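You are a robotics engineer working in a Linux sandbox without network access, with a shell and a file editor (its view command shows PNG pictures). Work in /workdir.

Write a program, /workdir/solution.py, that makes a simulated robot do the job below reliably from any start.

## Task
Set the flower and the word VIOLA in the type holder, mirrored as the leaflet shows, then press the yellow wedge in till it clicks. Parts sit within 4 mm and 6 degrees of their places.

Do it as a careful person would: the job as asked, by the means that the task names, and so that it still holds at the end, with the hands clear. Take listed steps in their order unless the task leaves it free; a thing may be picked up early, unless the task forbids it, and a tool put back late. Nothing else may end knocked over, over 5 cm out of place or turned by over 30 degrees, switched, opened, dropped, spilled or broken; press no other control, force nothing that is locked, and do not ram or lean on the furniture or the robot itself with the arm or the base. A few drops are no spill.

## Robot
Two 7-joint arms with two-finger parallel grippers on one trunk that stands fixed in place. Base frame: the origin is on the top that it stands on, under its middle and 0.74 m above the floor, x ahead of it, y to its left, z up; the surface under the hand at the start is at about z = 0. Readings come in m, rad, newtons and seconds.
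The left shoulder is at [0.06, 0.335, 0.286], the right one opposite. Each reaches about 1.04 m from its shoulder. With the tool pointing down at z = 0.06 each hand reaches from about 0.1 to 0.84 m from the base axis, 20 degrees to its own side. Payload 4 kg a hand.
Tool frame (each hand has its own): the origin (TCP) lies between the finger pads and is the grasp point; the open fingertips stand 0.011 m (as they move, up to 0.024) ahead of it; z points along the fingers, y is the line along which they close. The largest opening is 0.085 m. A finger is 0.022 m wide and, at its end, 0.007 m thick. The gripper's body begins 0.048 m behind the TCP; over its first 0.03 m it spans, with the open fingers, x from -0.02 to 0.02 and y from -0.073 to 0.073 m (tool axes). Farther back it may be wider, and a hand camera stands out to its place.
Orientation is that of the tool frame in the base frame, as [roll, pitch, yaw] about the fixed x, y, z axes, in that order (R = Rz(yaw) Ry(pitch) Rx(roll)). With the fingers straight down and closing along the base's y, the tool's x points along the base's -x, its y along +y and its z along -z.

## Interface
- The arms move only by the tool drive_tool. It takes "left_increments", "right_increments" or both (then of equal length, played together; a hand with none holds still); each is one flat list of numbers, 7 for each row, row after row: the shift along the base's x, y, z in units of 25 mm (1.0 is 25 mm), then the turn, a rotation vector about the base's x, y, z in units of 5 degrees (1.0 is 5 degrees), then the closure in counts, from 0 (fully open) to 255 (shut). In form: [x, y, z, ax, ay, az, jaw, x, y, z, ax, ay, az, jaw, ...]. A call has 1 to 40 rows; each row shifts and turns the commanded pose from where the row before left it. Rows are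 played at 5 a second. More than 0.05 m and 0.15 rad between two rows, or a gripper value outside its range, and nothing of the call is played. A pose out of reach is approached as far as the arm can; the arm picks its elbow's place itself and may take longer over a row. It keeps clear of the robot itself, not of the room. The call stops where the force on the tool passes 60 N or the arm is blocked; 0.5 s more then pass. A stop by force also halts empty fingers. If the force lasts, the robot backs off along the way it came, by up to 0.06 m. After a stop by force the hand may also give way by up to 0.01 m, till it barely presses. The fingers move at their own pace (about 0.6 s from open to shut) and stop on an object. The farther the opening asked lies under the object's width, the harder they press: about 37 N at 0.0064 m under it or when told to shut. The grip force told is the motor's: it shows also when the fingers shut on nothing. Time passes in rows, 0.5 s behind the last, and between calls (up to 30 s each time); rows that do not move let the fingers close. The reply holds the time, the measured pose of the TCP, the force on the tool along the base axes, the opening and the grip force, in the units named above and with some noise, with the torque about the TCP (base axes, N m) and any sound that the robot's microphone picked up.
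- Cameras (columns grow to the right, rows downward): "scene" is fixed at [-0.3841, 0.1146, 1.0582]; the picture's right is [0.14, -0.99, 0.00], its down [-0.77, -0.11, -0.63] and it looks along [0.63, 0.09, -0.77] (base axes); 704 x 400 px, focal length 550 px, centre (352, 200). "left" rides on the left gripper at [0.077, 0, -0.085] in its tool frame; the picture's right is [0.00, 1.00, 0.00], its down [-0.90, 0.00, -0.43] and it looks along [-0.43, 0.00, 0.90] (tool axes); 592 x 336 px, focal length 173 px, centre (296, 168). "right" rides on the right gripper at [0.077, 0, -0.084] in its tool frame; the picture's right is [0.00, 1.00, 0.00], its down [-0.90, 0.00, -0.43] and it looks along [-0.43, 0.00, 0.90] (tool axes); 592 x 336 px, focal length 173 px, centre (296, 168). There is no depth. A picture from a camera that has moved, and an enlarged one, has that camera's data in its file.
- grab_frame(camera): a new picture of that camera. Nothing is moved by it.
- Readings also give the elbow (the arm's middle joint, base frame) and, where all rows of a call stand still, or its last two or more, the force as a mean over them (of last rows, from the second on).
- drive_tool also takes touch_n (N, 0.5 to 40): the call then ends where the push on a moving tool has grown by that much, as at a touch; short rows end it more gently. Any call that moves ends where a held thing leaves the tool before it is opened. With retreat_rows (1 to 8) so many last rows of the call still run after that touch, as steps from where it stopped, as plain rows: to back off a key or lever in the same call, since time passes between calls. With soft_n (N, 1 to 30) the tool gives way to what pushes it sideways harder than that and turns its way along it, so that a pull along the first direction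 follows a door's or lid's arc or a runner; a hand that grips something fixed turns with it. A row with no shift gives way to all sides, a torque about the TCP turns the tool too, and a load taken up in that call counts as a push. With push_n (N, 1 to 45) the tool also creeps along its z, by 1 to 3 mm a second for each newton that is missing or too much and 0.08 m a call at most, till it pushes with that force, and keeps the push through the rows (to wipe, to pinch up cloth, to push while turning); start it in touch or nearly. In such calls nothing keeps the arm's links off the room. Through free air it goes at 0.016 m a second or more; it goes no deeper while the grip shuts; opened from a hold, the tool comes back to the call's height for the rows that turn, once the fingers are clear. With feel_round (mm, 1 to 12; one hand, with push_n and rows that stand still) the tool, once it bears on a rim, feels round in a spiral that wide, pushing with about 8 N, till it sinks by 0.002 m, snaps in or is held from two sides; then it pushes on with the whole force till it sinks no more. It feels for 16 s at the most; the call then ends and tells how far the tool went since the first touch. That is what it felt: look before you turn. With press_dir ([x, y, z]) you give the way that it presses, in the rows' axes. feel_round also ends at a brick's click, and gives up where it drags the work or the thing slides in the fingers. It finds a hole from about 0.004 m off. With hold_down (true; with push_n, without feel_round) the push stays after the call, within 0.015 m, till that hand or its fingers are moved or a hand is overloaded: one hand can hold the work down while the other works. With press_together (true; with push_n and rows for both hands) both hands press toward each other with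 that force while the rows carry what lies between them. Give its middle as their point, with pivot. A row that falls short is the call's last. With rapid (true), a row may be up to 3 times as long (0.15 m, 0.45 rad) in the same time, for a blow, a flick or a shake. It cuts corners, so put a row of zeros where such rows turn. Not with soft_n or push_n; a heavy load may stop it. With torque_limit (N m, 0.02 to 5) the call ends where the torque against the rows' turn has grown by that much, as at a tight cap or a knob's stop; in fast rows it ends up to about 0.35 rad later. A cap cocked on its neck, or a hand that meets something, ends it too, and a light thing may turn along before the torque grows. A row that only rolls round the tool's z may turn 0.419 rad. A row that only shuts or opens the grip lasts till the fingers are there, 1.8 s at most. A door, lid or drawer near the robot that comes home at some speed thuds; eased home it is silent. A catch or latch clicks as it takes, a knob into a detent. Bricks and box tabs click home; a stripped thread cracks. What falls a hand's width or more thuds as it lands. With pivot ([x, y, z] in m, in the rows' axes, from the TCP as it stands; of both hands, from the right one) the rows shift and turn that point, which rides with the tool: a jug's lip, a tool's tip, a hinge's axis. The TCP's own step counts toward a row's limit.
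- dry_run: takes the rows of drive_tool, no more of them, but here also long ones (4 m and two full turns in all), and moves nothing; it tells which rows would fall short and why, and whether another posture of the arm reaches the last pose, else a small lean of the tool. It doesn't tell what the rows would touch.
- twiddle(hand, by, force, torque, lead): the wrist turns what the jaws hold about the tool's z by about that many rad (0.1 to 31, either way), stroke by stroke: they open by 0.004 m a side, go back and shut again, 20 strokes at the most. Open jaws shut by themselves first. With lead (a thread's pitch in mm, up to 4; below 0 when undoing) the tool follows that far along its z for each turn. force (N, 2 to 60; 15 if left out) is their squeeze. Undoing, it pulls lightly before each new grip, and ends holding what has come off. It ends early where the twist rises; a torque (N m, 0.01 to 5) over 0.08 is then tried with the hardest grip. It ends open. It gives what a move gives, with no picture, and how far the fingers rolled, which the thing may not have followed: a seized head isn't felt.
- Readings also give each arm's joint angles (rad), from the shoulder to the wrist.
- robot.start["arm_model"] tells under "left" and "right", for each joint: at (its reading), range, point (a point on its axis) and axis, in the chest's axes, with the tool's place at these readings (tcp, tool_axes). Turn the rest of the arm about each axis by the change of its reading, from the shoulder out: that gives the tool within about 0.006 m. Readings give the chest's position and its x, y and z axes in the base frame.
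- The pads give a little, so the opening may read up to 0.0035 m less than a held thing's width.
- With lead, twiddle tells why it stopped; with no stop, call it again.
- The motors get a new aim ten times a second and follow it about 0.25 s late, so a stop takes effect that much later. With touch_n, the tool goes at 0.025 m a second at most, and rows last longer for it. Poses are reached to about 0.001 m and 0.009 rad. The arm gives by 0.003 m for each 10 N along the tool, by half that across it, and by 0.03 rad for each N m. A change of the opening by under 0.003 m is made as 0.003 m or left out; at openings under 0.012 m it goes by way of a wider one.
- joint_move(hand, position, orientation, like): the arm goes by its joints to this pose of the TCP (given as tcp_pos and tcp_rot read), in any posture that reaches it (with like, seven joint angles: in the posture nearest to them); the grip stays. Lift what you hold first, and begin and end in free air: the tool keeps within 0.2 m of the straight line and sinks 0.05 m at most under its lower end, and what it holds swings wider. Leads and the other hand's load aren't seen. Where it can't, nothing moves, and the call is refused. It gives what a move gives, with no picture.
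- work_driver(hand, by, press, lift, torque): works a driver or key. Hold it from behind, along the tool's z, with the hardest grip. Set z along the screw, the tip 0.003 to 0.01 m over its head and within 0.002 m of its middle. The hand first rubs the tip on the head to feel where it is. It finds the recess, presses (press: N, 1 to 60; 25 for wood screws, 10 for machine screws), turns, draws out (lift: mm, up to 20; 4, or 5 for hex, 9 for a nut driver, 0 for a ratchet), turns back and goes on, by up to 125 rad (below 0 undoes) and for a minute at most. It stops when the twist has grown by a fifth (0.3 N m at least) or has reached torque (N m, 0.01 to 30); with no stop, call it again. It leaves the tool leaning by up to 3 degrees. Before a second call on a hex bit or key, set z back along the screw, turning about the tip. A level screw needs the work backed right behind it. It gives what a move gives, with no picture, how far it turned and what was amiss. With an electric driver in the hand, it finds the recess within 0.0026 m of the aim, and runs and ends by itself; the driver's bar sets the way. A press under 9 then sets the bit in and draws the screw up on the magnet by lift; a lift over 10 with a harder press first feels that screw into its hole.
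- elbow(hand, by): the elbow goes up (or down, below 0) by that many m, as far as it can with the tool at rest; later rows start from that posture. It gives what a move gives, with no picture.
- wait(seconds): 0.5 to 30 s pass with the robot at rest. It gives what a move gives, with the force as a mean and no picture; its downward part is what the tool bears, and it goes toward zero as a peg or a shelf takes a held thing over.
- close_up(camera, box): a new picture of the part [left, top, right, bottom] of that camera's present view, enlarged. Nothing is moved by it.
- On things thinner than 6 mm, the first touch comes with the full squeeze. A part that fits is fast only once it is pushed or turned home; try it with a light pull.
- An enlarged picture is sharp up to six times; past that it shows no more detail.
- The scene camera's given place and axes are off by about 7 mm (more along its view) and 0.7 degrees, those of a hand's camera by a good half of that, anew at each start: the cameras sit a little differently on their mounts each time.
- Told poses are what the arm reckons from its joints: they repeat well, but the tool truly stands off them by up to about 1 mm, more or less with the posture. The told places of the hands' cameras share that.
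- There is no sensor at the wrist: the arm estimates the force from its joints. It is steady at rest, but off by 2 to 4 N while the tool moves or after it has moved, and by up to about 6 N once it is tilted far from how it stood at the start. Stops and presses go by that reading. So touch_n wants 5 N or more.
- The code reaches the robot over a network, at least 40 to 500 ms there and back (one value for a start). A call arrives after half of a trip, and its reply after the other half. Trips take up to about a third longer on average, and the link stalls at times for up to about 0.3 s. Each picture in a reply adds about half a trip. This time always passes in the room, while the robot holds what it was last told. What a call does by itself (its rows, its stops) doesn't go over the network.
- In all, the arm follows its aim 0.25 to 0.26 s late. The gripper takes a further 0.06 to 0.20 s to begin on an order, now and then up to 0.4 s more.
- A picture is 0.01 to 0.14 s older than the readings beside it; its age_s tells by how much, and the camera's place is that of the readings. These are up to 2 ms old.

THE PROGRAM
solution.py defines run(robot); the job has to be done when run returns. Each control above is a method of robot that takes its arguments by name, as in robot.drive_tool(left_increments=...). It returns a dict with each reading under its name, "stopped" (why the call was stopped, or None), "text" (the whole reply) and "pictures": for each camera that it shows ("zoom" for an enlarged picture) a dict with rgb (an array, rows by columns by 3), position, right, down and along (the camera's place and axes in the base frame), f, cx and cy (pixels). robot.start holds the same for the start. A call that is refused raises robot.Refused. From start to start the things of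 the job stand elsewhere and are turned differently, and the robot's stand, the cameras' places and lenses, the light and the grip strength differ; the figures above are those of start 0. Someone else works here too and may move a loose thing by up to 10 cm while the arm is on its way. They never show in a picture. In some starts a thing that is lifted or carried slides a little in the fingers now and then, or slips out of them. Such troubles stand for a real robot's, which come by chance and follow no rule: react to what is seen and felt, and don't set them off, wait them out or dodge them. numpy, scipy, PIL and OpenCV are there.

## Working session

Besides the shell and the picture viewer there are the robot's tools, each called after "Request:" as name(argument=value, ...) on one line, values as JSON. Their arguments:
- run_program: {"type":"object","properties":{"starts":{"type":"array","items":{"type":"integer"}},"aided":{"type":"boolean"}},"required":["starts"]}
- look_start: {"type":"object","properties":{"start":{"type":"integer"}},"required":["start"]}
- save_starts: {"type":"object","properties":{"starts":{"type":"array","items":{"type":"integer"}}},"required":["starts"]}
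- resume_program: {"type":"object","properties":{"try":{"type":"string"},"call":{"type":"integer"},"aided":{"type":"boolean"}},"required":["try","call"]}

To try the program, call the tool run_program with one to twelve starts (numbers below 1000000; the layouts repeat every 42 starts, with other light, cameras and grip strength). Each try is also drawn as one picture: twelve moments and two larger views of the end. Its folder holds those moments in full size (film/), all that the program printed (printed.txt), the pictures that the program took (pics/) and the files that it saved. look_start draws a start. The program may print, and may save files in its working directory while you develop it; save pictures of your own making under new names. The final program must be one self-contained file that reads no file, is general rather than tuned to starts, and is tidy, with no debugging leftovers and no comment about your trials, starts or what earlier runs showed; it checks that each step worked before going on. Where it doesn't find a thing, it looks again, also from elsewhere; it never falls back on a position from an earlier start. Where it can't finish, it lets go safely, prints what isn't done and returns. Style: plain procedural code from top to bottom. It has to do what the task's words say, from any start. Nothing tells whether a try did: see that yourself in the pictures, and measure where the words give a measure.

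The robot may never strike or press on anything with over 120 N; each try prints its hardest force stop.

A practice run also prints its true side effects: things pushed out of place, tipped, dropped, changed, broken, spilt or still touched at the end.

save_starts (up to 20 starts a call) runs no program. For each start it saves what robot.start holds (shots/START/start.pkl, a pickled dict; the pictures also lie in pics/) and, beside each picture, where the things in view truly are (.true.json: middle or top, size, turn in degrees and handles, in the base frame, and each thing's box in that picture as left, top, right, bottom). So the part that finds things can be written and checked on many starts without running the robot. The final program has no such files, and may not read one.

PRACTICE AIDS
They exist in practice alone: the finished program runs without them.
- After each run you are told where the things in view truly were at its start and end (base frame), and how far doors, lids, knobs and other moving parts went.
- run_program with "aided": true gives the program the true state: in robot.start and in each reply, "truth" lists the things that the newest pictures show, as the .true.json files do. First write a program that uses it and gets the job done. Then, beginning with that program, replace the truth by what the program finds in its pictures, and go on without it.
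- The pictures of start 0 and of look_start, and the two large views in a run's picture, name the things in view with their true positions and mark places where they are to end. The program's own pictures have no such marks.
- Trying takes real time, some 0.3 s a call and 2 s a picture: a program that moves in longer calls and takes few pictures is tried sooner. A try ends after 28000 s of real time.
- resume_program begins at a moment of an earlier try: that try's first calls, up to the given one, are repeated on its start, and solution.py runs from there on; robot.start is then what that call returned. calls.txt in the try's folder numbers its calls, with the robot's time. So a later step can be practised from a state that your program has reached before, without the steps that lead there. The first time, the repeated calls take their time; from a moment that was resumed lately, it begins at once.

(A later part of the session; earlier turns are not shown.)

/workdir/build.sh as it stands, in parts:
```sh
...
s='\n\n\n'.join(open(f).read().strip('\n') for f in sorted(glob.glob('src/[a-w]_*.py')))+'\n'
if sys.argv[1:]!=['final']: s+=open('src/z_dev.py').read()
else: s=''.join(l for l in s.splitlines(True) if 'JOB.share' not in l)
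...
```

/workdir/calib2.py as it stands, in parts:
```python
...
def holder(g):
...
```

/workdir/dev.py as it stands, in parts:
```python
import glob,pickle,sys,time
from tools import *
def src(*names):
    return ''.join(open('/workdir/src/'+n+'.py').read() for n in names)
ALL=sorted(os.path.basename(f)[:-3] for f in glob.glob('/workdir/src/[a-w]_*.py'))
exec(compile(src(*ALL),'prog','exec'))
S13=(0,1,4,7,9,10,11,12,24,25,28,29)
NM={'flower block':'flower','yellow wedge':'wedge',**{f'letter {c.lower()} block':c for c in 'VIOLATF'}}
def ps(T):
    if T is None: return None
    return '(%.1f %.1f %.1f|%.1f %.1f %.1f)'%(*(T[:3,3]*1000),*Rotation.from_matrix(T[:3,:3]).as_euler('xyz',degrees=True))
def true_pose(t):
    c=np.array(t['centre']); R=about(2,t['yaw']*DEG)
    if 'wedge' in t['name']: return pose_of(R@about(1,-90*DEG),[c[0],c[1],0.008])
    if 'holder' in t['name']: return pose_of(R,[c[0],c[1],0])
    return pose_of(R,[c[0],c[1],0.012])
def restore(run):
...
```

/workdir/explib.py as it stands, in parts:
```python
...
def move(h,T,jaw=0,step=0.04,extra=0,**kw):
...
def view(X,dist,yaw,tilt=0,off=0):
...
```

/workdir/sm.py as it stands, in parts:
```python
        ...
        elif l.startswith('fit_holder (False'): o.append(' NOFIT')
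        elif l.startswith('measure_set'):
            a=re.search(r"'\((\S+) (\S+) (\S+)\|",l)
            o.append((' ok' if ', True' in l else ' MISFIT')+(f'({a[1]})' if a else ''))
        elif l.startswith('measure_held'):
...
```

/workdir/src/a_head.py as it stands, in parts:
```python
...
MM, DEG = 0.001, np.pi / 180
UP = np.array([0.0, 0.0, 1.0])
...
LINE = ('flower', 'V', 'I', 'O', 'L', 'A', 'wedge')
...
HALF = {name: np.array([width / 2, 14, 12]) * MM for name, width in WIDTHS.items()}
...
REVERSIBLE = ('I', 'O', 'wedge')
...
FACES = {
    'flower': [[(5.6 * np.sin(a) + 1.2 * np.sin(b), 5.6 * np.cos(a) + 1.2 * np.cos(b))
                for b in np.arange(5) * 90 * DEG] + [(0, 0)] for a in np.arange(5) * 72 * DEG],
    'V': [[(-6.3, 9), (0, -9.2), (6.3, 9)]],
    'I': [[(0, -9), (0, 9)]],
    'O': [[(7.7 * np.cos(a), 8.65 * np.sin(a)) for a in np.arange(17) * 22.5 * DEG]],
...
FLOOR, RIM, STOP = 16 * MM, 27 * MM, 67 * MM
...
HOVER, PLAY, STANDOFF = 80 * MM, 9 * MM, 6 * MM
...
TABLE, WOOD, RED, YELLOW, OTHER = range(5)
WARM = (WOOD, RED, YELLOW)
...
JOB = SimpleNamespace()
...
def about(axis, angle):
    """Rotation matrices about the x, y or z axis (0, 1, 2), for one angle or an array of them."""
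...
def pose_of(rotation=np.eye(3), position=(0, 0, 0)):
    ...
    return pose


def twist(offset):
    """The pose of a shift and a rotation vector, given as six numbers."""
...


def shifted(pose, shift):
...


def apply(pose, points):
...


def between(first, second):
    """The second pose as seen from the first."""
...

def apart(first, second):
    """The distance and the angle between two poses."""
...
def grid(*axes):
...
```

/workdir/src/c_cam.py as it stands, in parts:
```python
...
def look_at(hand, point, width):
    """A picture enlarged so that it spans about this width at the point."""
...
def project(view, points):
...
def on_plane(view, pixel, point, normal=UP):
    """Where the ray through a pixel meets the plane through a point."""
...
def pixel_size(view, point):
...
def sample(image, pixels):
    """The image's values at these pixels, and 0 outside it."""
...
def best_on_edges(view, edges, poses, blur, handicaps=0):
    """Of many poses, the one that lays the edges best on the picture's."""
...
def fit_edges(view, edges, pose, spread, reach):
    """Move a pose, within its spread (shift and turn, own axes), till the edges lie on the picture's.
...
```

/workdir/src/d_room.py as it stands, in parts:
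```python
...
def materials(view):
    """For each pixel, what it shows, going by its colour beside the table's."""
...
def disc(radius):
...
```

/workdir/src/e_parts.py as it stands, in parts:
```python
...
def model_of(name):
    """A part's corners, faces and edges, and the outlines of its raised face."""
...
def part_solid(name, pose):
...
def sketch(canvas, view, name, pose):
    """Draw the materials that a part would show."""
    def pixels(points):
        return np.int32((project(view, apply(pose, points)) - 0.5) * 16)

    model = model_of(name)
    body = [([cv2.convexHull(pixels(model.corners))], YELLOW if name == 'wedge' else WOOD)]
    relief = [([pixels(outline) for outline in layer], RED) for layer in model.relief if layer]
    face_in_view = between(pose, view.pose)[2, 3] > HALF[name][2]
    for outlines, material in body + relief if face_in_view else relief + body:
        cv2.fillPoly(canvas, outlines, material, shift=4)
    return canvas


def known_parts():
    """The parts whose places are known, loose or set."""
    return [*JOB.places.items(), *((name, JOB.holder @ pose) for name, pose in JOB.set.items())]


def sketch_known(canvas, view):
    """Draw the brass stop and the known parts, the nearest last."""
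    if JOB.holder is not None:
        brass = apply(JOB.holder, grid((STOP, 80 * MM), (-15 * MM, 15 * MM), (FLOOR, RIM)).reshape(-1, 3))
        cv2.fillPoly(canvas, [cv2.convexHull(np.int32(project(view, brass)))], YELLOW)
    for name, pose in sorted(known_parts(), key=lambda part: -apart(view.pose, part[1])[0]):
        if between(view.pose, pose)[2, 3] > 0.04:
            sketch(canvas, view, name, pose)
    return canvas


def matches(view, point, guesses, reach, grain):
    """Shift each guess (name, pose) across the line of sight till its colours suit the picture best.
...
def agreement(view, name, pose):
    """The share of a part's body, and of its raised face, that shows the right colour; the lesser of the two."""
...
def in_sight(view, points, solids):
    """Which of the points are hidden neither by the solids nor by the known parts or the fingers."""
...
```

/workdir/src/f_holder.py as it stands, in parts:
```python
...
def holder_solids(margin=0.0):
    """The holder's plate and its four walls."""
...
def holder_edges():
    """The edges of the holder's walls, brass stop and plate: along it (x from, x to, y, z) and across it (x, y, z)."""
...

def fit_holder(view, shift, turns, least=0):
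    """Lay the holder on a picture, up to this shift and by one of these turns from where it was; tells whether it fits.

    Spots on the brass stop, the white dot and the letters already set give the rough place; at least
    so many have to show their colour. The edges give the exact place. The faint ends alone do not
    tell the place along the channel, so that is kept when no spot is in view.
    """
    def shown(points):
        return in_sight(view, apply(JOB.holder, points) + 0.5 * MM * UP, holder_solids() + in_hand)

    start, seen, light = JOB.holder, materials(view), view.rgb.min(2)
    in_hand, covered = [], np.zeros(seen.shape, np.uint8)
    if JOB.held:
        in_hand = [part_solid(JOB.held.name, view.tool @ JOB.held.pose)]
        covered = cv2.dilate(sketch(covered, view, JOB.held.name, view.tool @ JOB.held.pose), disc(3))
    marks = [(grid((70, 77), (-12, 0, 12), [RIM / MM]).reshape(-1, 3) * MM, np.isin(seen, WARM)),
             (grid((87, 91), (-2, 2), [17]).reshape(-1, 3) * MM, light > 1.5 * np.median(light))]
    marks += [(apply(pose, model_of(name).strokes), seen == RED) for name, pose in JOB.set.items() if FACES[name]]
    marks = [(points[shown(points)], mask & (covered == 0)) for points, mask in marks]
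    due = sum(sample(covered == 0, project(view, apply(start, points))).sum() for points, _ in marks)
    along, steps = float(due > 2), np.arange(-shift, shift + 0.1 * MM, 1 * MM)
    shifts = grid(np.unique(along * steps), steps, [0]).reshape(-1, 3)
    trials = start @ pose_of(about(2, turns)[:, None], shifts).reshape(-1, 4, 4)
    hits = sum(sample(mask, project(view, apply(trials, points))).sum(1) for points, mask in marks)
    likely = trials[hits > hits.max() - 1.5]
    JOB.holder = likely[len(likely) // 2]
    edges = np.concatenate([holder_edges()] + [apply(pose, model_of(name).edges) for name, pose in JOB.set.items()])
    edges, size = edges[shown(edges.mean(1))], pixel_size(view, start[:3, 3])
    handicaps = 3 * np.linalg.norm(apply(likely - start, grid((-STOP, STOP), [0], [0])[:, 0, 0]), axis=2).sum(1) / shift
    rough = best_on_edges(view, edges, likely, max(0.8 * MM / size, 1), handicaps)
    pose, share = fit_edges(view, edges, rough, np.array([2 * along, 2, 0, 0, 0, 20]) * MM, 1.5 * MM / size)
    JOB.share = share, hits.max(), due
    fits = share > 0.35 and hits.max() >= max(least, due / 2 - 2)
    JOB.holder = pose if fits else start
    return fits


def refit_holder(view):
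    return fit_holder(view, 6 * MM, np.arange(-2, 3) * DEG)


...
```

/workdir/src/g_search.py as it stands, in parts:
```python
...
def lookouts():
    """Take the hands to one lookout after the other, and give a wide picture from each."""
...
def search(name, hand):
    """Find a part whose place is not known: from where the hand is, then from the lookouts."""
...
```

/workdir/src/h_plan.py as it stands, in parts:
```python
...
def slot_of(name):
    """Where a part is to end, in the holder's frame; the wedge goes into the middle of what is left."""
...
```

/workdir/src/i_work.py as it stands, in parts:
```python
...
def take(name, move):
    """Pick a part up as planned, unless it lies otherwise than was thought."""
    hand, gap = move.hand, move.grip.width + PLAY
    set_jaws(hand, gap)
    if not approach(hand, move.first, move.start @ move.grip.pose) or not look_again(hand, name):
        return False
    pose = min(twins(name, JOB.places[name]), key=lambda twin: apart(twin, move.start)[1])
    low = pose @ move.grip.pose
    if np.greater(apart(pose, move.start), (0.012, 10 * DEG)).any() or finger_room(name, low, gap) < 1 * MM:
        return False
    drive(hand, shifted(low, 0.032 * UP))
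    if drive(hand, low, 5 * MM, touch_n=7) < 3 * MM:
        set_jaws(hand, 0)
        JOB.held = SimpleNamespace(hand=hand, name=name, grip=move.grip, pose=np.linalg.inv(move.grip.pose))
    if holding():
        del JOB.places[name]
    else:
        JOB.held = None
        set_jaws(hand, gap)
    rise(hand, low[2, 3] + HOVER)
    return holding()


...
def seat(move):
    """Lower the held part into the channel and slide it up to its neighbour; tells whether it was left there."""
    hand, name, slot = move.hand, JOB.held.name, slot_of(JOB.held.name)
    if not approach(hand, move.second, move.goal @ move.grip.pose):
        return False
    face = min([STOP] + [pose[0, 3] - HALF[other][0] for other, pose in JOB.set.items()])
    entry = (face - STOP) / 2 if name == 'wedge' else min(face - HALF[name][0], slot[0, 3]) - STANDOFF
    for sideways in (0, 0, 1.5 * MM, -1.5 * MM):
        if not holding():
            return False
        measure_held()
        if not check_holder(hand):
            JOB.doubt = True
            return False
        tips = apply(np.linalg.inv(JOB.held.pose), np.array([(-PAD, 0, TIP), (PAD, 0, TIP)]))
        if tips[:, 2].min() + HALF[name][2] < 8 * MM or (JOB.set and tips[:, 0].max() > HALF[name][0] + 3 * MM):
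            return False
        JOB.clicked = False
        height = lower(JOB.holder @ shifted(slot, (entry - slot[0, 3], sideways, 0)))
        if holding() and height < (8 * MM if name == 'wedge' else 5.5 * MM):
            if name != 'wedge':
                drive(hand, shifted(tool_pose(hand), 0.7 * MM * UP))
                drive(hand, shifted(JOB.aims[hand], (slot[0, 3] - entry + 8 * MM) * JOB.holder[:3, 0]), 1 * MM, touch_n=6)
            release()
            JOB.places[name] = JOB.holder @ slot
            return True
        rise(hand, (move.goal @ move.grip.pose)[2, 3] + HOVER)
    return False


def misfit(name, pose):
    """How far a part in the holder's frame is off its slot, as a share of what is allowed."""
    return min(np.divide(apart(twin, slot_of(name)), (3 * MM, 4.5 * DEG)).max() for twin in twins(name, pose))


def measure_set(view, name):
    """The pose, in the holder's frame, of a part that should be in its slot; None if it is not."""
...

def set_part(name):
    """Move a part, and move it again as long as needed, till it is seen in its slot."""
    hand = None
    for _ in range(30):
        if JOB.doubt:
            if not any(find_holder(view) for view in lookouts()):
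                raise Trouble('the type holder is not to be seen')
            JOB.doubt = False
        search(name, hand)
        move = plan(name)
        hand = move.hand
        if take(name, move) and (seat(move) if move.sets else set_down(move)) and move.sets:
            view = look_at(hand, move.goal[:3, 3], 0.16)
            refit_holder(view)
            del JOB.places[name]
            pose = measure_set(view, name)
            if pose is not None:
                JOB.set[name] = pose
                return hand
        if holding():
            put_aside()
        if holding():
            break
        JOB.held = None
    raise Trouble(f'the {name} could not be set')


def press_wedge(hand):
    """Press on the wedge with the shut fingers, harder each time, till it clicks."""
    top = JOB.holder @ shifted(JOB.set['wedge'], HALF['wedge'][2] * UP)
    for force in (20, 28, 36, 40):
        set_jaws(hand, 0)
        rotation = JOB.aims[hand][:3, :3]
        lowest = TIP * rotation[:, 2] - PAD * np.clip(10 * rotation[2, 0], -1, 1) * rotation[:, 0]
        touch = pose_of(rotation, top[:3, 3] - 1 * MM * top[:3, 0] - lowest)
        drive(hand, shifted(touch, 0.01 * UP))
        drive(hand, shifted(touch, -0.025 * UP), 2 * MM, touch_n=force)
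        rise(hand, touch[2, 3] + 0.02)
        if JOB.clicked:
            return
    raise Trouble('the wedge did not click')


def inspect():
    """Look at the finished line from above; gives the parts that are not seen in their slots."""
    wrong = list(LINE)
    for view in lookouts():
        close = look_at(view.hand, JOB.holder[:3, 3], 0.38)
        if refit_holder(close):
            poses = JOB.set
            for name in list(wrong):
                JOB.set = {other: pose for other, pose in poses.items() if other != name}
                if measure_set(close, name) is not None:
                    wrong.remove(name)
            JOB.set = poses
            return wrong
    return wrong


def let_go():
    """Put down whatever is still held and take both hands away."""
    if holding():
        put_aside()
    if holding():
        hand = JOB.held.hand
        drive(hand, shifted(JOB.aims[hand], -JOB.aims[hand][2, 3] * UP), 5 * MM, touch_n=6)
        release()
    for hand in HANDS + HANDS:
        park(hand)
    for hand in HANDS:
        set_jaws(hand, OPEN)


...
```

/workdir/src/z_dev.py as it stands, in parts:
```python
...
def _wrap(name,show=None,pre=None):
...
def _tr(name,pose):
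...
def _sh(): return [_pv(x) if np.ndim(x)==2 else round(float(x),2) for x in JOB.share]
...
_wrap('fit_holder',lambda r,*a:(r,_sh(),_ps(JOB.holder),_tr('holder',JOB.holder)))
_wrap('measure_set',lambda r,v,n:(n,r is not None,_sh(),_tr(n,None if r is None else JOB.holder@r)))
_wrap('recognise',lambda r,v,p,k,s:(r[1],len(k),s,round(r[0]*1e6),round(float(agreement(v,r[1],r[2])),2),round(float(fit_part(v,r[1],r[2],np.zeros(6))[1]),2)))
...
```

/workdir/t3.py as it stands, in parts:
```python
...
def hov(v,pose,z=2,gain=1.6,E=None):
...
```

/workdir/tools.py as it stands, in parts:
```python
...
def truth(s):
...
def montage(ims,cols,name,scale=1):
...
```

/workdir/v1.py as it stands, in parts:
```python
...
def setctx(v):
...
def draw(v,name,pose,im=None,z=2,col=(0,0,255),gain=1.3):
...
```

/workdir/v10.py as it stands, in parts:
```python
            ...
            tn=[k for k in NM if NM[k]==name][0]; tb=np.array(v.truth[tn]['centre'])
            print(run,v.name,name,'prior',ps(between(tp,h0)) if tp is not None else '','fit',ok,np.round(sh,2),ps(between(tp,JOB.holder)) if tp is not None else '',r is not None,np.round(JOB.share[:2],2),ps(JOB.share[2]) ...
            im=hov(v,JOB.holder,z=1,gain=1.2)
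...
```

View /workdir/m.png

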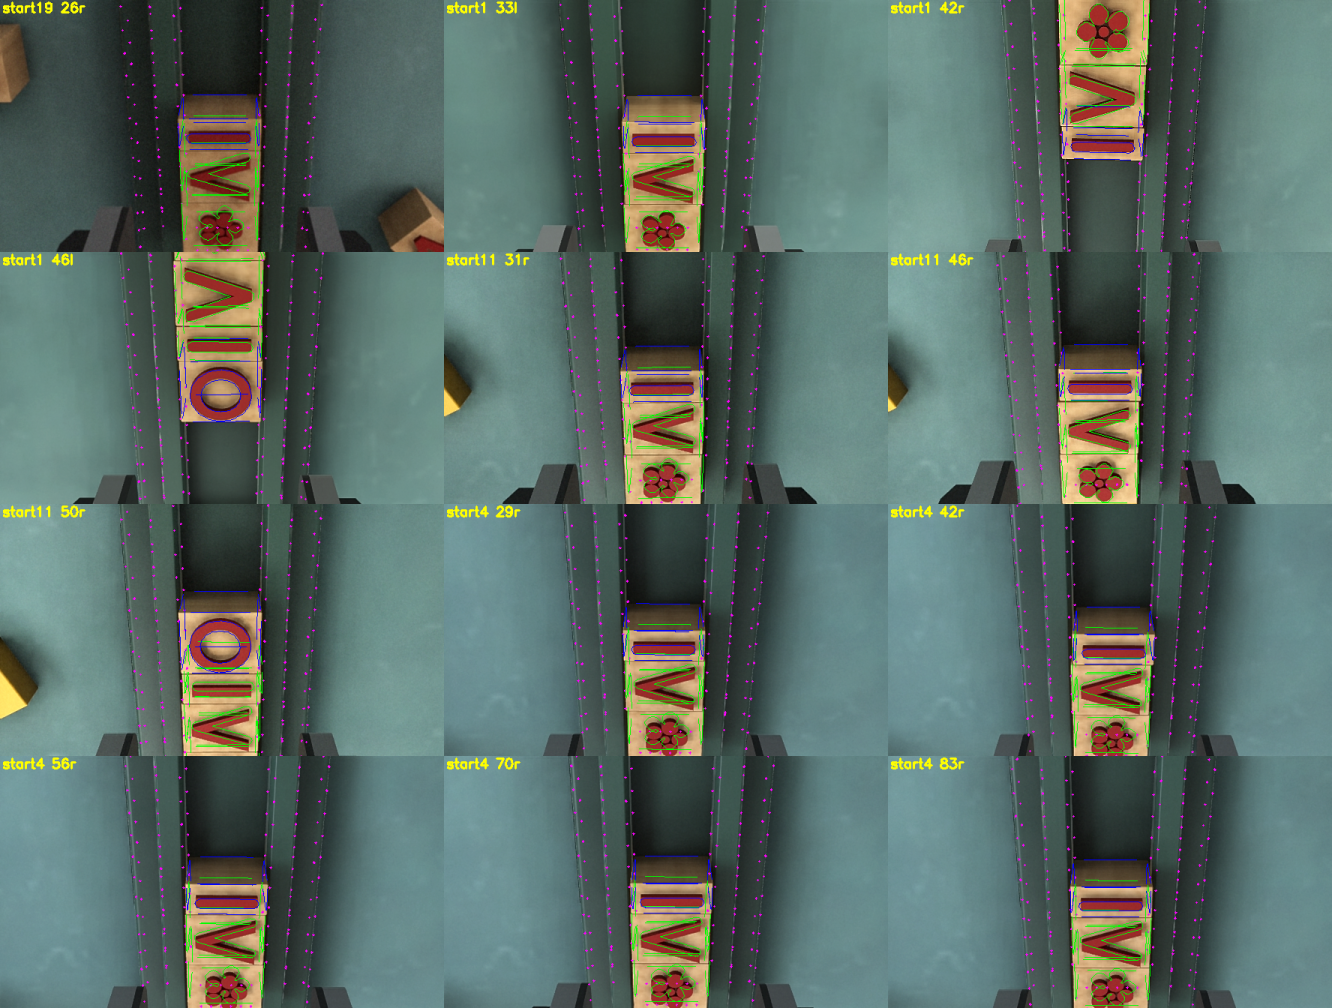

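```bash
cd /workdir && python - <<'P'
p='src/f_holder.py'; s=open(p).read()
a=s.index('def fit_holder'); b=s.index('def refit_holder')
s=s[:a]+'''def fit_holder(view, shift, turns, least=0):
    """Lay the holder on a picture, up to this shift and by one of these turns from where it was; tells whether it fits.

    Spots on the brass stop, the white dot and the letters already set give the rough place; at least
    so many have to show their colour. The edges give the exact place. The faint ends alone do not
    tell the place along the channel, so that is kept when no spot is in view.
    """
    def shown(points):
        return in_sight(view, apply(JOB.holder, points) + 0.5 * MM * UP, holder_solids() + in_hand)

    start, seen, light = JOB.holder, materials(view), view.rgb.min(2)
    in_hand, covered = [], np.zeros(seen.shape, np.uint8)
    if JOB.held:
        in_hand = [part_solid(JOB.held.name, view.tool @ JOB.held.pose)]
        covered = cv2.dilate(sketch(covered, view, JOB.held.name, view.tool @ JOB.held.pose), disc(3))
    steps = np.arange(-shift, shift + 0.1 * MM, 1 * MM)
    offsets = pose_of(about(2, turns)[:, None], grid(steps, steps, [0]).reshape(-1, 3)).reshape(-1, 4, 4)
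    marks = [(grid((70, 77), (-12, 0, 12), [RIM / MM]).reshape(-1, 3) * MM, np.isin(seen, WARM)),
             (grid((87, 91), (-2, 2), [17]).reshape(-1, 3) * MM, light > 1.5 * np.median(light))]
    marks += [(apply(pose, model_of(name).strokes), seen == RED) for name, pose in JOB.set.items() if FACES[name]]
    hits, due = np.zeros(len(offsets)), 0
    for points, mask in marks:
        pixels = project(view, apply(start @ offsets, points))
        usable = shown(points) & (sample(covered == 0, pixels).mean(0) > 0.95)
        hits, due = hits + sample(mask, pixels[:, usable]).sum(1), due + usable.sum()
    likely = offsets[hits > hits.max() - 1.5 if due > 2 else np.abs(offsets[:, 0, 3]) < 0.1 * MM]
    JOB.holder = start @ likely[len(likely) // 2]
    edges = np.concatenate([holder_edges()] + [apply(pose, model_of(name).edges) for name, pose in JOB.set.items()])
    edges, size = edges[shown(edges.mean(1))], pixel_size(view, start[:3, 3])
    ends = np.array([(-STOP, 0, 0), (STOP, 0, 0)])
    handicaps = 3 * np.linalg.norm(apply(likely, ends) - ends, axis=2).sum(1) / shift
    rough = best_on_edges(view, edges, start @ likely, max(0.8 * MM / size, 1), handicaps)
    pose, share = fit_edges(view, edges, rough, np.array([2 * (due > 2), 2, 0, 0, 0, 20]) * MM, 1.5 * MM / size)
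    JOB.share = share, hits.max(), due
    fits = share > 0.35 and hits.max() >= max(least, due / 2 - 2)
    JOB.holder = pose if fits else start
    return fits


'''+s[b:]
open(p,'w').write(s)
P
sed -i 's/round((p-slot_of(n))\[0,3\]\*1000,1)/round(float((p-slot_of(n))[0,3]*1000),1)/' v10.py
cat > v11.py <<'P'
# replay holder refits (set_part + check_holder + inspect) with nominal set poses & noisy priors
from v1 import *
import dev
E={}
np.random.seed(0)
for run in sorted(sum([glob.glob('runs/'+a+'*') for a in sys.argv[1:]],[])):
    run=run[5:]; L=restore(run)
    for i,v in enumerate(L):
        if v.who in('check_holder','set_part','inspect') and 'type holder' in v.truth:
            setctx(v); tp=true_pose(v.truth['type holder']); JOB.holder=tp@twist(np.r_[np.random.uniform(-.0025,.0025,2),0,0,0,np.random.uniform(-.012,.012)])
            JOB.set={n:slot_of(n) for n in JOB.set}; name=LINE[min(len(JOB.set),6)]
            JOB.places={name:JOB.holder@slot_of(name)} if v.who=='set_part' else {}
            r=refit_holder(v); d=between(tp,JOB.holder); sl=slot_of(name); d2=between(tp@sl,JOB.holder@sl); sh=JOB.share
            e=[d2[0,3]*1000,d2[1,3]*1000,np.degrees(d[1,0]),0]; ok=True
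            if v.who=='set_part':
                JOB.places={}; ok=measure_set(v,name) is not None; e[3]=JOB.share[2][0,3]*1000
            E.setdefault(v.who,[]).append(e)
            if not r or not ok or abs(e[0])>2.8 or abs(e[1])>1.2+(v.who=='inspect')*3 or abs(e[2])>1.5 or abs(e[3])>2: print(run,v.name,v.who,name,r,ok,np.round(e,1),np.round(sh,2))
for k,e in E.items(): e=np.array(e); print(k,len(e),'rms',np.sqrt((e**2).mean(0)).round(2),'max',np.abs(e).max(0).round(1))
P
OMP_NUM_THREADS=1 python v11.py 018 017
```

```text
017_start0 25r set_part V True False [-1.6  0.1 -0.3  3.2] [0.5 8.  8. ]
017_start12 29r set_part I True False [-3.1 -0.6  0.4  2.8] [0.45 8.   8.  ]
017_start12 41r set_part L True False [-4.3 -0.4 -0.8  4. ] [0.51 6.   6.  ]
017_start12 50r check_holder wedge True True [ 0.1 -0.   1.6  0. ] [0.69 7.   7.  ]
017_start7 24l set_part V True False [-1.5 -0.1  0.6  3.5] [0.45 8.   8.  ]
017_start7 36l set_part L True True [-3.5 -0.2  0.8  2.2] [0.46 6.   6.  ]
017_start7 49l set_part L True False [-4.7 -0.1  0.  -3.1] [0.43 4.   4.  ]
017_start7 67l set_part L True False [-1.1 -0.4  0.1 -4.2] [0.41 1.   1.  ]
018_start1 33l set_part I True True [-4.  -0.2 -0.3  2.7] [ 0.4 12.  12. ]
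018_start1 53r set_part L False False [ 1.8 -2.4 -0.2 -2.5] [ 0.31 10.   10.  ]
018_start10 25r check_holder V True True [-0.  -1.5 -0.5  0. ] [ 0.61 18.   18.  ]
018_start10 26r set_part V True True [ 0.6 -1.3  0.3 -0.1] [ 0.55 11.   11.  ]
018_start10 38r set_part L False False [ 2.5 -1.5  0.2 -3.8] [0.31 8.   8.  ]
018_start11 31r set_part I True False [-3.  -0.1  0.6  2.9] [ 0.55 16.   16.  ]
018_start11 46r set_part I True False [-3.1 -0.   0.3  2.9] [ 0.42 15.   15.  ]
018_start11 50r set_part O True True [-2.3  0.1  0.3  2.2] [ 0.62 16.   16.  ]
018_start11 54r set_part L True True [ 3.7 -0.2 -0.2 -2.4] [ 0.48 16.   16.  ]
018_start11 68l inspect wedge True True [-1.1  4.8 -0.1  0. ] [ 0.68 55.69 56.  ]
018_start19 26r set_part I True False [-4.1 -0.2 -0.9  3. ] [ 0.45 14.   14.  ]
018_start2 23l check_holder V True True [ 2.9 -1.2  0.4  0. ] [ 0.53 18.   18.  ]
018_start2 24l set_part V True True [ 1.7 -1.4 -0.5  0.4] [ 0.49 14.   14.  ]
018_start2 30r set_part I False True [-2.1 -2.   0.2  1.5] [ 0.35 16.   16.  ]
018_start4 29r set_part I True False [-3.3  0.1  0.   2.9] [ 0.67 13.   13.  ]
018_start4 41r check_holder I True True [-4.   0.1 -0.3  0. ] [0.75 7.71 8.  ]
018_start4 42r set_part I True False [-3.3  0.1 -0.   3. ] [ 0.64 14.   14.  ]
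018_start4 56r set_part I True True [-3.6  0.1  0.   2.8] [ 0.56 13.   13.  ]
018_start4 70r set_part I True True [-3.3  0.3 -0.   2.8] [ 0.66 15.   15.  ]
018_start4 83r set_part I True False [-3.3  0.2 -0.   3. ] [ 0.63 11.   11.  ]
018_start4 96r set_part I True False [-3.2  0.2 -0.1  2.9] [ 0.63 14.   14.  ]
018_start4 148r set_part O True True [-3.1  0.5 -0.1  2. ] [ 0.71 14.   14.  ]
check_holder 75 rms [1.34 0.52 0.45 0.  ] max [4.  1.5 1.6 0. ]
set_part 75 rms [2.06 0.57 0.46 1.73] max [4.7 2.4 1.4 4.2]
inspect 7 rms [2.01 3.15 0.39 0.  ] max [2.7 4.8 0.7 0. ]
```

```bash
cd /workdir && for r in 018_start2 018_start10; do grep -A12 '> inspect' runs/$r/out.txt | grep -E 'fit_holder|measure_set' | sed -e 's/np\.//g; s/'"'"'//g' | cut -c1-170; done; cat > v12.py <<'P'
from v1 import *
ims=[]
for run in sys.argv[1:]:
    L=restore(run); H=JOB.holder
    for v in L:
        if v.who=='inspect':
            im=hov(v,H,z=2,gain=1.3)
            for n in LINE: im=draw(v,n,H@slot_of(n),im,z=2,col=(0,255,0))
            ims.append(im)
montage(ims,1,'m.png')
P
OMP_NUM_THREADS=1 python v12.py 018_start2 018_start10
```

```text
 345.6 fit_holder (True_, [0.64, 49.31, 51.0], (156.0 -56.4 0.0|0.0 0.0 -92.4), TE(3.0 1.6|-0.4) z14.0) 
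 345.6 measure_set (flower, True, [0.62, 0.67, (1.0 -0.7 0.2|-0.3 -0.2 0.3)], TE(3.0 1.7|-0.1) z29.0) 
 345.6 measure_set (V, True, [0.44, 0.62, (-0.1 -0.7 -0.0|-0.2 -0.0 0.2)], TE(2.9 2.3|-0.2) z29.0) 
 345.6 measure_set (I, False, [0.7, 0.44, (-1.7 0.3 -0.2|-0.2 -0.1 -0.5)], ) 
 345.6 measure_set (O, True, [0.65, 0.63, (0.3 -0.1 0.1|-0.3 -0.0 -0.0)], TE(2.9 1.8|-0.4) z29.0) 
 345.6 measure_set (L, True, [0.75, 0.64, (0.6 0.1 0.2|-0.1 0.0 0.3)], TE(2.9 1.5|-0.0) z29.0) 
 345.6 measure_set (A, False, [0.55, 0.39, (-1.0 -0.6 -0.1|-0.4 -0.0 0.0)], ) 
 379.8 fit_holder (True_, [0.64, 56.28, 58.0], (90.3 139.4 0.0|-0.0 -0.0 -10.6), TE(2.3 1.4|-0.6) z14.0) 
 379.8 measure_set (flower, True, [0.75, 0.78, (0.0 -0.5 0.0|-0.5 0.1 -1.2)], TE(2.2 1.5|-1.9) z29.0) 
 379.8 measure_set (V, True, [0.83, 0.68, (0.6 0.0 -0.0|-0.3 0.1 -1.0)], TE(2.7 0.9|-1.6) z29.0) 
 379.8 measure_set (I, False, [0.44, 0.41, (1.9 0.7 0.0|0.1 0.1 1.0)], ) 
 379.8 measure_set (O, True, [0.7, 0.67, (0.6 -0.6 0.1|-0.4 0.1 -0.2)], TE(2.2 1.6|-0.9) z29.0) 
```

View /workdir/m.png

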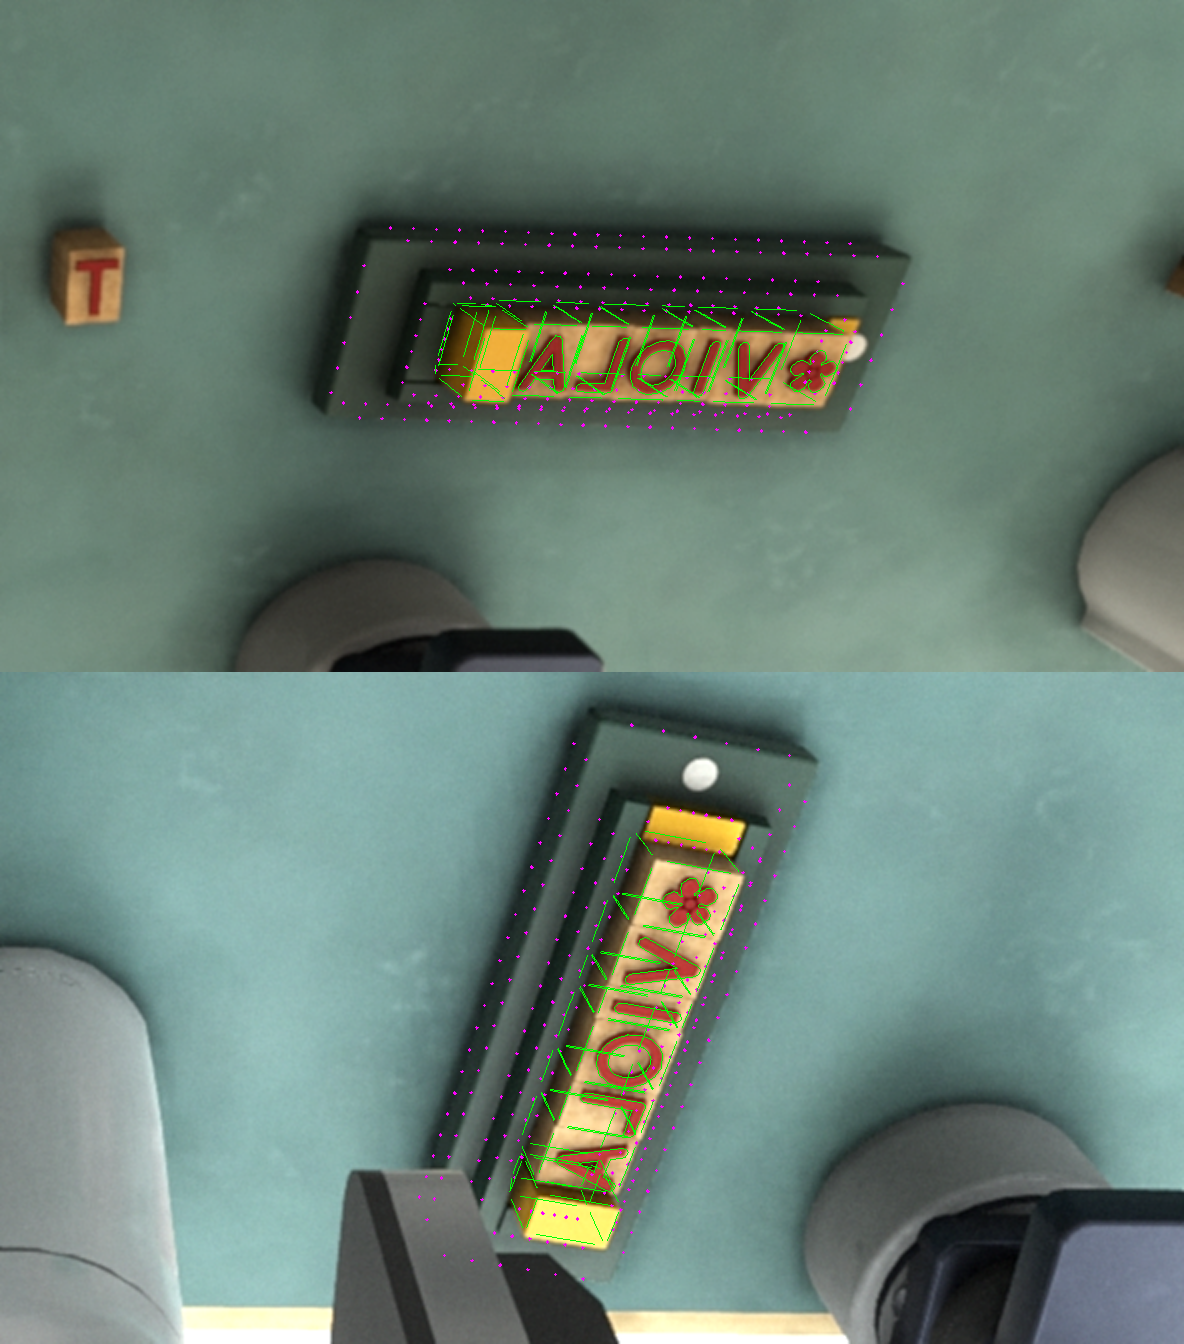

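```bash
cd /workdir && grep -n "JOB.set" src/[a-w]_*.py | cut -c1-170; python - <<'P'
p='src/e_parts.py'; s=open(p).read()
s=s.replace("*((name, JOB.holder @ pose) for name, pose in JOB.set.items())]","*((name, JOB.holder @ slot_of(name)) for name in JOB.set)]")
open(p,'w').write(s)
p='src/f_holder.py'; s=open(p).read()
s=s.replace("[(apply(pose, model_of(name).strokes), seen == RED) for name, pose in JOB.set.items() if FACES[name]]","[(apply(slot_of(name), model_of(name).strokes), seen == RED) for name in JOB.set if FACES[name]]")
s=s.replace("""    edges = np.concatenate([holder_edges()] + [apply(pose, model_of(name).edges) for name, pose in JOB.set.items()])
""","""    edges = holder_edges()
""")
open(p,'w').write(s)
p='src/i_work.py'; s=open(p).read()
s=s.replace("""    face = min([STOP] + [pose[0, 3] - HALF[other][0] for other, pose in JOB.set.items()])
    entry = (face - STOP) / 2 if name == 'wedge' else min(face - HALF[name][0], slot[0, 3]) - STANDOFF
""","""    standoff = 0 if name == 'wedge' else STANDOFF
""")
s=s.replace("(entry - slot[0, 3], sideways, 0)","(-standoff, sideways, 0)")
s=s.replace("(slot[0, 3] - entry + 8 * MM) * JOB.holder[:3, 0])","(standoff + 8 * MM) * JOB.holder[:3, 0])")
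a=s.index('def misfit'); b=s.index('def set_part')
s=s[:a]+'''def offset_of(view, name):
    """How far a part is seen off its slot, along and across the channel; infinite if it is not there, or turned round."""
    slot, line = JOB.holder @ slot_of(name), JOB.set
    guesses = [(name, slot @ pose_of(about(2, turn))) for turn in ([0] if name in REVERSIBLE else [0, np.pi])]
    JOB.set = [other for other in line if other != name]
    pose = matches(view, slot[:3, 3], guesses, 7 * MM, 0.3 * MM)[0][2]
    JOB.set = line
    top = apply(pose, HALF[name] * UP)[0]
    offset = (on_plane(view, project(view, top), apply(slot, HALF[name] * UP)[0]) - slot[:3, 3]) @ slot[:3, :2]
    JOB.share = agreement(view, name, pose), *(offset / MM)
    return offset if agreement(view, name, pose) > 0.45 and apart(slot, pose)[1] < 1 else np.full(2, np.inf)


def seen_set(view, name):
    """Whether a picture shows a part in its slot; the part before it fixes the holder's place along the channel."""
    before = LINE.index(name) - 1
    along = offset_of(view, LINE[before])[0] if before >= 0 else 0
    if np.isfinite(along):
        JOB.holder = shifted(JOB.holder, along * JOB.holder[:3, 0])
    return np.abs(offset_of(view, name)).max() < 3 * MM


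'''+s[b:]
s=s.replace('''            view = look_at(hand, move.goal[:3, 3], 0.16)
            refit_holder(view)
            del JOB.places[name]
            pose = measure_set(view, name)
            if pose is not None:
                JOB.set[name] = pose
                return hand
''','''            del JOB.places[name]
            if seen_set(look_at(hand, move.goal[:3, 3], 0.16), name):
                JOB.set.append(name)
                return hand
''')
s=s.replace("JOB.holder @ shifted(JOB.set['wedge'], HALF['wedge'][2] * UP)","JOB.holder @ shifted(slot_of('wedge'), HALF['wedge'][2] * UP)")
a=s.index('def inspect'); b=s.index('def let_go')
s=s[:a]+'''def inspect():
    """Look at the finished line from above; gives the parts that are not seen in their slots."""
    wrong = list(LINE)
    for view in lookouts():
        close = look_at(view.hand, JOB.holder[:3, 3], 0.3)
        if refit_holder(close):
            wrong = [name for name in wrong if not seen_set(close, name)]
        if not wrong:
            break
    return wrong


'''+s[b:]
s=s.replace("set={}","set=[]")
open(p,'w').write(s)
p='src/z_dev.py'; s=open(p).read()
s=s.replace("_wrap('measure_set',lambda r,v,n:(n,r is not None,_sh(),_tr(n,None if r is None else JOB.holder@r)))","_wrap('seen_set',lambda r,v,n:(n,bool(r),_sh(),_tr('holder',JOB.holder)))")
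open(p,'w').write(s)
s=open('sm.py').read()
s=s.replace("""        elif l.startswith('measure_set'):
            a=re.search(r"'\\((\\S+) (\\S+) (\\S+)\\|",l)
""","""        elif l.startswith('seen_set'):
            a=re.search(r"\\[\\S+ (\\S+),",l)
""")
open('sm.py','w').write(s)
P
cat > v11.py <<'P'
# replay holder refits (set_part + check_holder + inspect) with nominal set poses & noisy priors
from v1 import *
import dev
E={}
np.random.seed(0)
for run in sorted(sum([glob.glob('runs/'+a+'*') for a in sys.argv[1:]],[])):
    run=run[5:]; L=restore(run)
    for i,v in enumerate(L):
        if v.who in('check_holder','set_part','inspect') and 'type holder' in v.truth:
            setctx(v); tp=true_pose(v.truth['type holder'])
            JOB.set=list(JOB.set); name=LINE[min(len(JOB.set),6)]; JOB.places={}
            if v.who!='set_part':
                JOB.holder=tp@twist(np.r_[np.random.uniform(-.0025,.0025,2),0,0,0,np.random.uniform(-.012,.012)])
                r=refit_holder(v); H=JOB.holder; sh=JOB.share
            else: r=True; JOB.holder=H
            d=between(tp,JOB.holder); sl=slot_of(name); d2=between(tp@sl,JOB.holder@sl)
            e=[d2[0,3]*1000,d2[1,3]*1000,np.degrees(d[1,0]),0,0]; ok=True
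            for name in {'set_part':[name],'inspect':LINE,'check_holder':[None]}[v.who]:
                if name:
                    ok=seen_set(v,name); sh=JOB.share; e[3:]=sh[1:]; e[0]=between(tp@sl,JOB.holder@sl)[0,3]*1000
                E.setdefault(v.who,[]).append(list(e))
                if not r or not ok or abs(e[0])>2.8+(v.who=='inspect')*3 or abs(e[1])>1.2+(v.who=='inspect')*4 or abs(e[2])>1.5 or max(map(abs,e[3:]))>1.6 or (name and sh[0]<0.6): print(run,v.name,v.who,name or JOB.held.name,r,ok,np.round(e,1),np.round(sh,2))
for k,e in E.items(): e=np.array(e); print(k,len(e),'rms',np.sqrt((e**2).mean(0)).round(2),'max',np.abs(e).max(0).round(1))
P
OMP_NUM_THREADS=1 python v11.py 018 017
```

```text
src/e_parts.py:52:    return [*JOB.places.items(), *((name, JOB.holder @ pose) for name, pose in JOB.set.items())]
src/f_holder.py:40:    marks += [(apply(pose, model_of(name).strokes), seen == RED) for name, pose in JOB.set.items() if FACES[name]]
src/f_holder.py:48:    edges = np.concatenate([holder_edges()] + [apply(pose, model_of(name).edges) for name, pose in JOB.set.items()])
src/g_search.py:41:    blocks, turns = [name for name in WIDTHS if name not in JOB.set], resting_turns()
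src/i_work.py:118:    face = min([STOP] + [pose[0, 3] - HALF[other][0] for other, pose in JOB.set.items()])
src/i_work.py:128:        if tips[:, 2].min() + HALF[name][2] < 8 * MM or (JOB.set and tips[:, 0].max() > HALF[name][0] + 3 * MM):
src/i_work.py:176:                JOB.set[name] = pose
src/i_work.py:188:    top = JOB.holder @ shifted(JOB.set['wedge'], HALF['wedge'][2] * UP)
src/i_work.py:208:            poses = JOB.set
src/i_work.py:210:                JOB.set = {other: pose for other, pose in poses.items() if other != name}
src/i_work.py:213:            JOB.set = poses
src/i_work.py:248:        print(f'Not done, because {trouble}. Still to set: {", ".join(name for name in LINE if name not in JOB.set) or "nothing"}.')
017_start12 37r set_part O True True [-0.7 -0.4 -0.2 -1.6  0.3] [ 0.89 -1.62  0.3 ]
017_start12 53l inspect I True True [ 0.5  3.7 -0.2  0.1 -0.3] [ 0.57  0.06 -0.31]
017_start7 49l set_part L True False [-4.6 -0.3 -0.4 -3.6  0. ] [ 0.94 -3.62  0.02]
017_start7 67l set_part L True False [-4.9 -0.7  0.6 -0.9  0.3] [ 0.58 -0.9   0.33]
018_start1 24l check_holder flower True True [ 1.  -0.9 -1.6  0.   0. ] [ 0.69 10.   10.  ]
018_start1 25l set_part flower True True [ 1.  -0.9 -1.6  0.3  0.3] [0.87 0.32 0.3 ]
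018_start1 65l set_part wedge True True [-1.1  0.5  0.4  1.7  0.6] [1.   1.7  0.59]
018_start1 67l inspect wedge True False [ 2.5 -1.6 -0.4 -4.9  0.1] [ 0.8  -4.9   0.06]
018_start10 25r check_holder V True True [-1.  -1.6 -0.1  0.   0. ] [ 0.65 18.   18.  ]
018_start10 26r set_part V True True [ 0.6 -1.6 -0.1  0.   0.3] [0.89 0.   0.3 ]
018_start10 50r set_part wedge True False [ 0.  -1.   0.7 -3.9  0.9] [ 0.82 -3.94  0.92]
018_start10 52l inspect wedge True False [ 1.8  2.3 -0.6 -6.4 -1.5] [ 0.64 -6.36 -1.54]
018_start11 66r set_part wedge True True [ 0.8  0.3  0.1 -3.  -1.2] [ 0.85 -2.97 -1.17]
018_start11 68l inspect I True True [-0.7  4.8 -0.   0.3 -0.3] [ 0.6   0.35 -0.32]
018_start2 19l check_holder flower True True [ 2.7 -1.2 -0.4  0.   0. ] [ 0.58 10.   10.  ]
018_start2 20l set_part flower True True [ 2.7 -1.2 -0.4  0.   0.3] [0.89 0.   0.3 ]
018_start2 23l check_holder V True True [ 2.9 -1.   0.9  0.   0. ] [ 0.5 18.  18. ]
018_start2 48l set_part wedge True True [ 2.6  0.7 -0.4 -2.6 -1.2] [ 0.88 -2.61 -1.18]
018_start2 50l inspect I True True [-1.3  3.5 -0.5  0.6  0.4] [0.5  0.62 0.36]
018_start2 50l inspect L True False [-1.1  3.5 -0.5  8.8 -1.6] [ 0.6   8.79 -1.56]
018_start2 50l inspect A True False [-1.1  3.5 -0.5 -0.2 -0.7] [ 0.44 -0.17 -0.66]
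018_start20 20l set_part flower True True [-1.8 -0.6 -0.1  2.3  0.3] [0.9  2.28 0.3 ]
018_start4 41r check_holder I True True [-3.3  0.2 -0.2  0.   0. ] [0.69 8.   8.  ]
018_start7 46l set_part wedge True False [ 1.4 -0.4  0.3 -9.7 -0.2] [ 0.61 -9.74 -0.21]
018_start7 48l inspect wedge True True [ 3.2 -2.9  0.3 -1.9  0.5] [ 0.91 -1.91  0.53]
check_holder 75 rms [1.34 0.51 0.46 0.   0.  ] max [3.3 1.6 1.6 0.  0. ]
set_part 75 rms [1.41 0.51 0.46 1.45 0.43] max [4.9 1.6 1.6 9.7 1.2]
inspect 49 rms [1.79 3.22 0.36 1.75 0.52] max [3.2 4.8 0.6 8.8 1.6]
```

```bash
cd /workdir && python - <<'P'
p='src/e_parts.py'; s=open(p).read()
s=s.replace('''    """Draw the materials that a part would show."""
    def pixels(points):
        return np.int32((project(view, apply(pose, points)) - 0.5) * 16)

    model = model_of(name)
''','''    """Draw the materials that a part would show; in the channel, the walls hide its foot."""
    def pixels(points):
        return np.int32((project(view, np.maximum(apply(pose, points), lowest)) - 0.5) * 16)

    in_channel = np.less(np.abs(between(JOB.holder, pose)[:2, 3]), (STOP, 5 * MM)).all()
    model, lowest = model_of(name), (-np.inf, -np.inf, RIM * in_channel)
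''')
s=s.replace('''    if JOB.holder is not None:
        brass = apply(JOB.holder, grid((STOP, 80 * MM), (-15 * MM, 15 * MM), (FLOOR, RIM)).reshape(-1, 3))
        cv2.fillPoly(canvas, [cv2.convexHull(np.int32(project(view, brass)))], YELLOW)
''','''    brass = apply(JOB.holder, grid((STOP, 80 * MM), (-15 * MM, 15 * MM), (FLOOR, RIM)).reshape(-1, 3))
    cv2.fillPoly(canvas, [cv2.convexHull(np.int32(project(view, brass)))], YELLOW)
''')
open(p,'w').write(s)
P
OMP_NUM_THREADS=1 python v11.py 018 017 | grep -v check_holder
```

```text
017_start0 61l set_part wedge True True [-1.7  0.5 -0.  -1.7 -0.9] [ 1.   -1.66 -0.91]
017_start12 37r set_part O True True [-0.7 -0.4 -0.2 -1.6  0.3] [ 0.89 -1.62  0.3 ]
017_start12 53l inspect I True True [ 0.7  3.7 -0.2  0.1 -0.3] [ 0.57  0.06 -0.31]
017_start7 49l set_part L True False [-4.6 -0.3 -0.4 -3.6  0. ] [ 0.94 -3.62  0.02]
017_start7 67l set_part L True False [-4.9 -0.7  0.6 -0.9  0.3] [ 0.57 -0.9   0.33]
018_start1 25l set_part flower True True [ 1.  -0.9 -1.6  0.3  0.3] [0.91 0.32 0.3 ]
018_start1 65l set_part wedge True True [-1.1  0.5  0.4  1.7  0.6] [1.   1.7  0.59]
018_start1 67l inspect wedge True False [ 2.4 -1.6 -0.4 -3.3 -0.4] [ 0.86 -3.32 -0.41]
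018_start10 26r set_part V True True [ 0.6 -1.6 -0.1  0.   0.3] [0.89 0.   0.3 ]
018_start10 50r set_part wedge True True [ 0.  -1.   0.7 -2.6  0.9] [ 0.85 -2.62  0.91]
018_start10 52l inspect I True True [ 1.6  2.3 -0.6 -0.   0. ] [ 0.6 -0.   0. ]
018_start10 52l inspect wedge True False [ 1.8  2.3 -0.6 -3.7  0.3] [ 0.71 -3.73  0.35]
018_start11 66r set_part wedge True True [ 0.8  0.3  0.1 -2.  -1.2] [ 0.9  -1.98 -1.18]
018_start2 20l set_part flower True True [ 2.7 -1.2 -0.4  0.3  0.3] [0.89 0.33 0.3 ]
018_start2 48l set_part wedge True True [ 2.6  0.7 -0.4 -2.6 -1.2] [ 0.92 -2.61 -1.18]
018_start2 50l inspect V True True [-0.7  3.5 -0.5 -1.1 -0.1] [ 0.59 -1.12 -0.05]
018_start2 50l inspect I True True [-1.8  3.5 -0.5  1.   1.4] [0.5  1.03 1.36]
018_start2 50l inspect A True True [-0.7  3.5 -0.5 -0.4  0.3] [ 0.56 -0.45  0.31]
018_start2 50l inspect wedge True True [-1.1  3.5 -0.5 -1.9  0.6] [ 0.99 -1.91  0.57]
018_start20 20l set_part flower True True [-1.8 -0.6 -0.1  2.3  0.3] [0.9  2.28 0.3 ]
018_start7 46l set_part wedge True False [ 1.8 -0.4  0.3 -9.7 -0.2] [ 0.65 -9.73 -0.21]
018_start7 48l inspect wedge True True [ 3.3 -2.9  0.3 -2.  -0.4] [ 0.95 -1.99 -0.36]
set_part 75 rms [1.45 0.51 0.46 1.41 0.43] max [4.9 1.6 1.6 9.7 1.2]
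inspect 49 rms [1.84 3.22 0.36 0.89 0.46] max [3.4 4.8 0.6 3.7 1.4]
```

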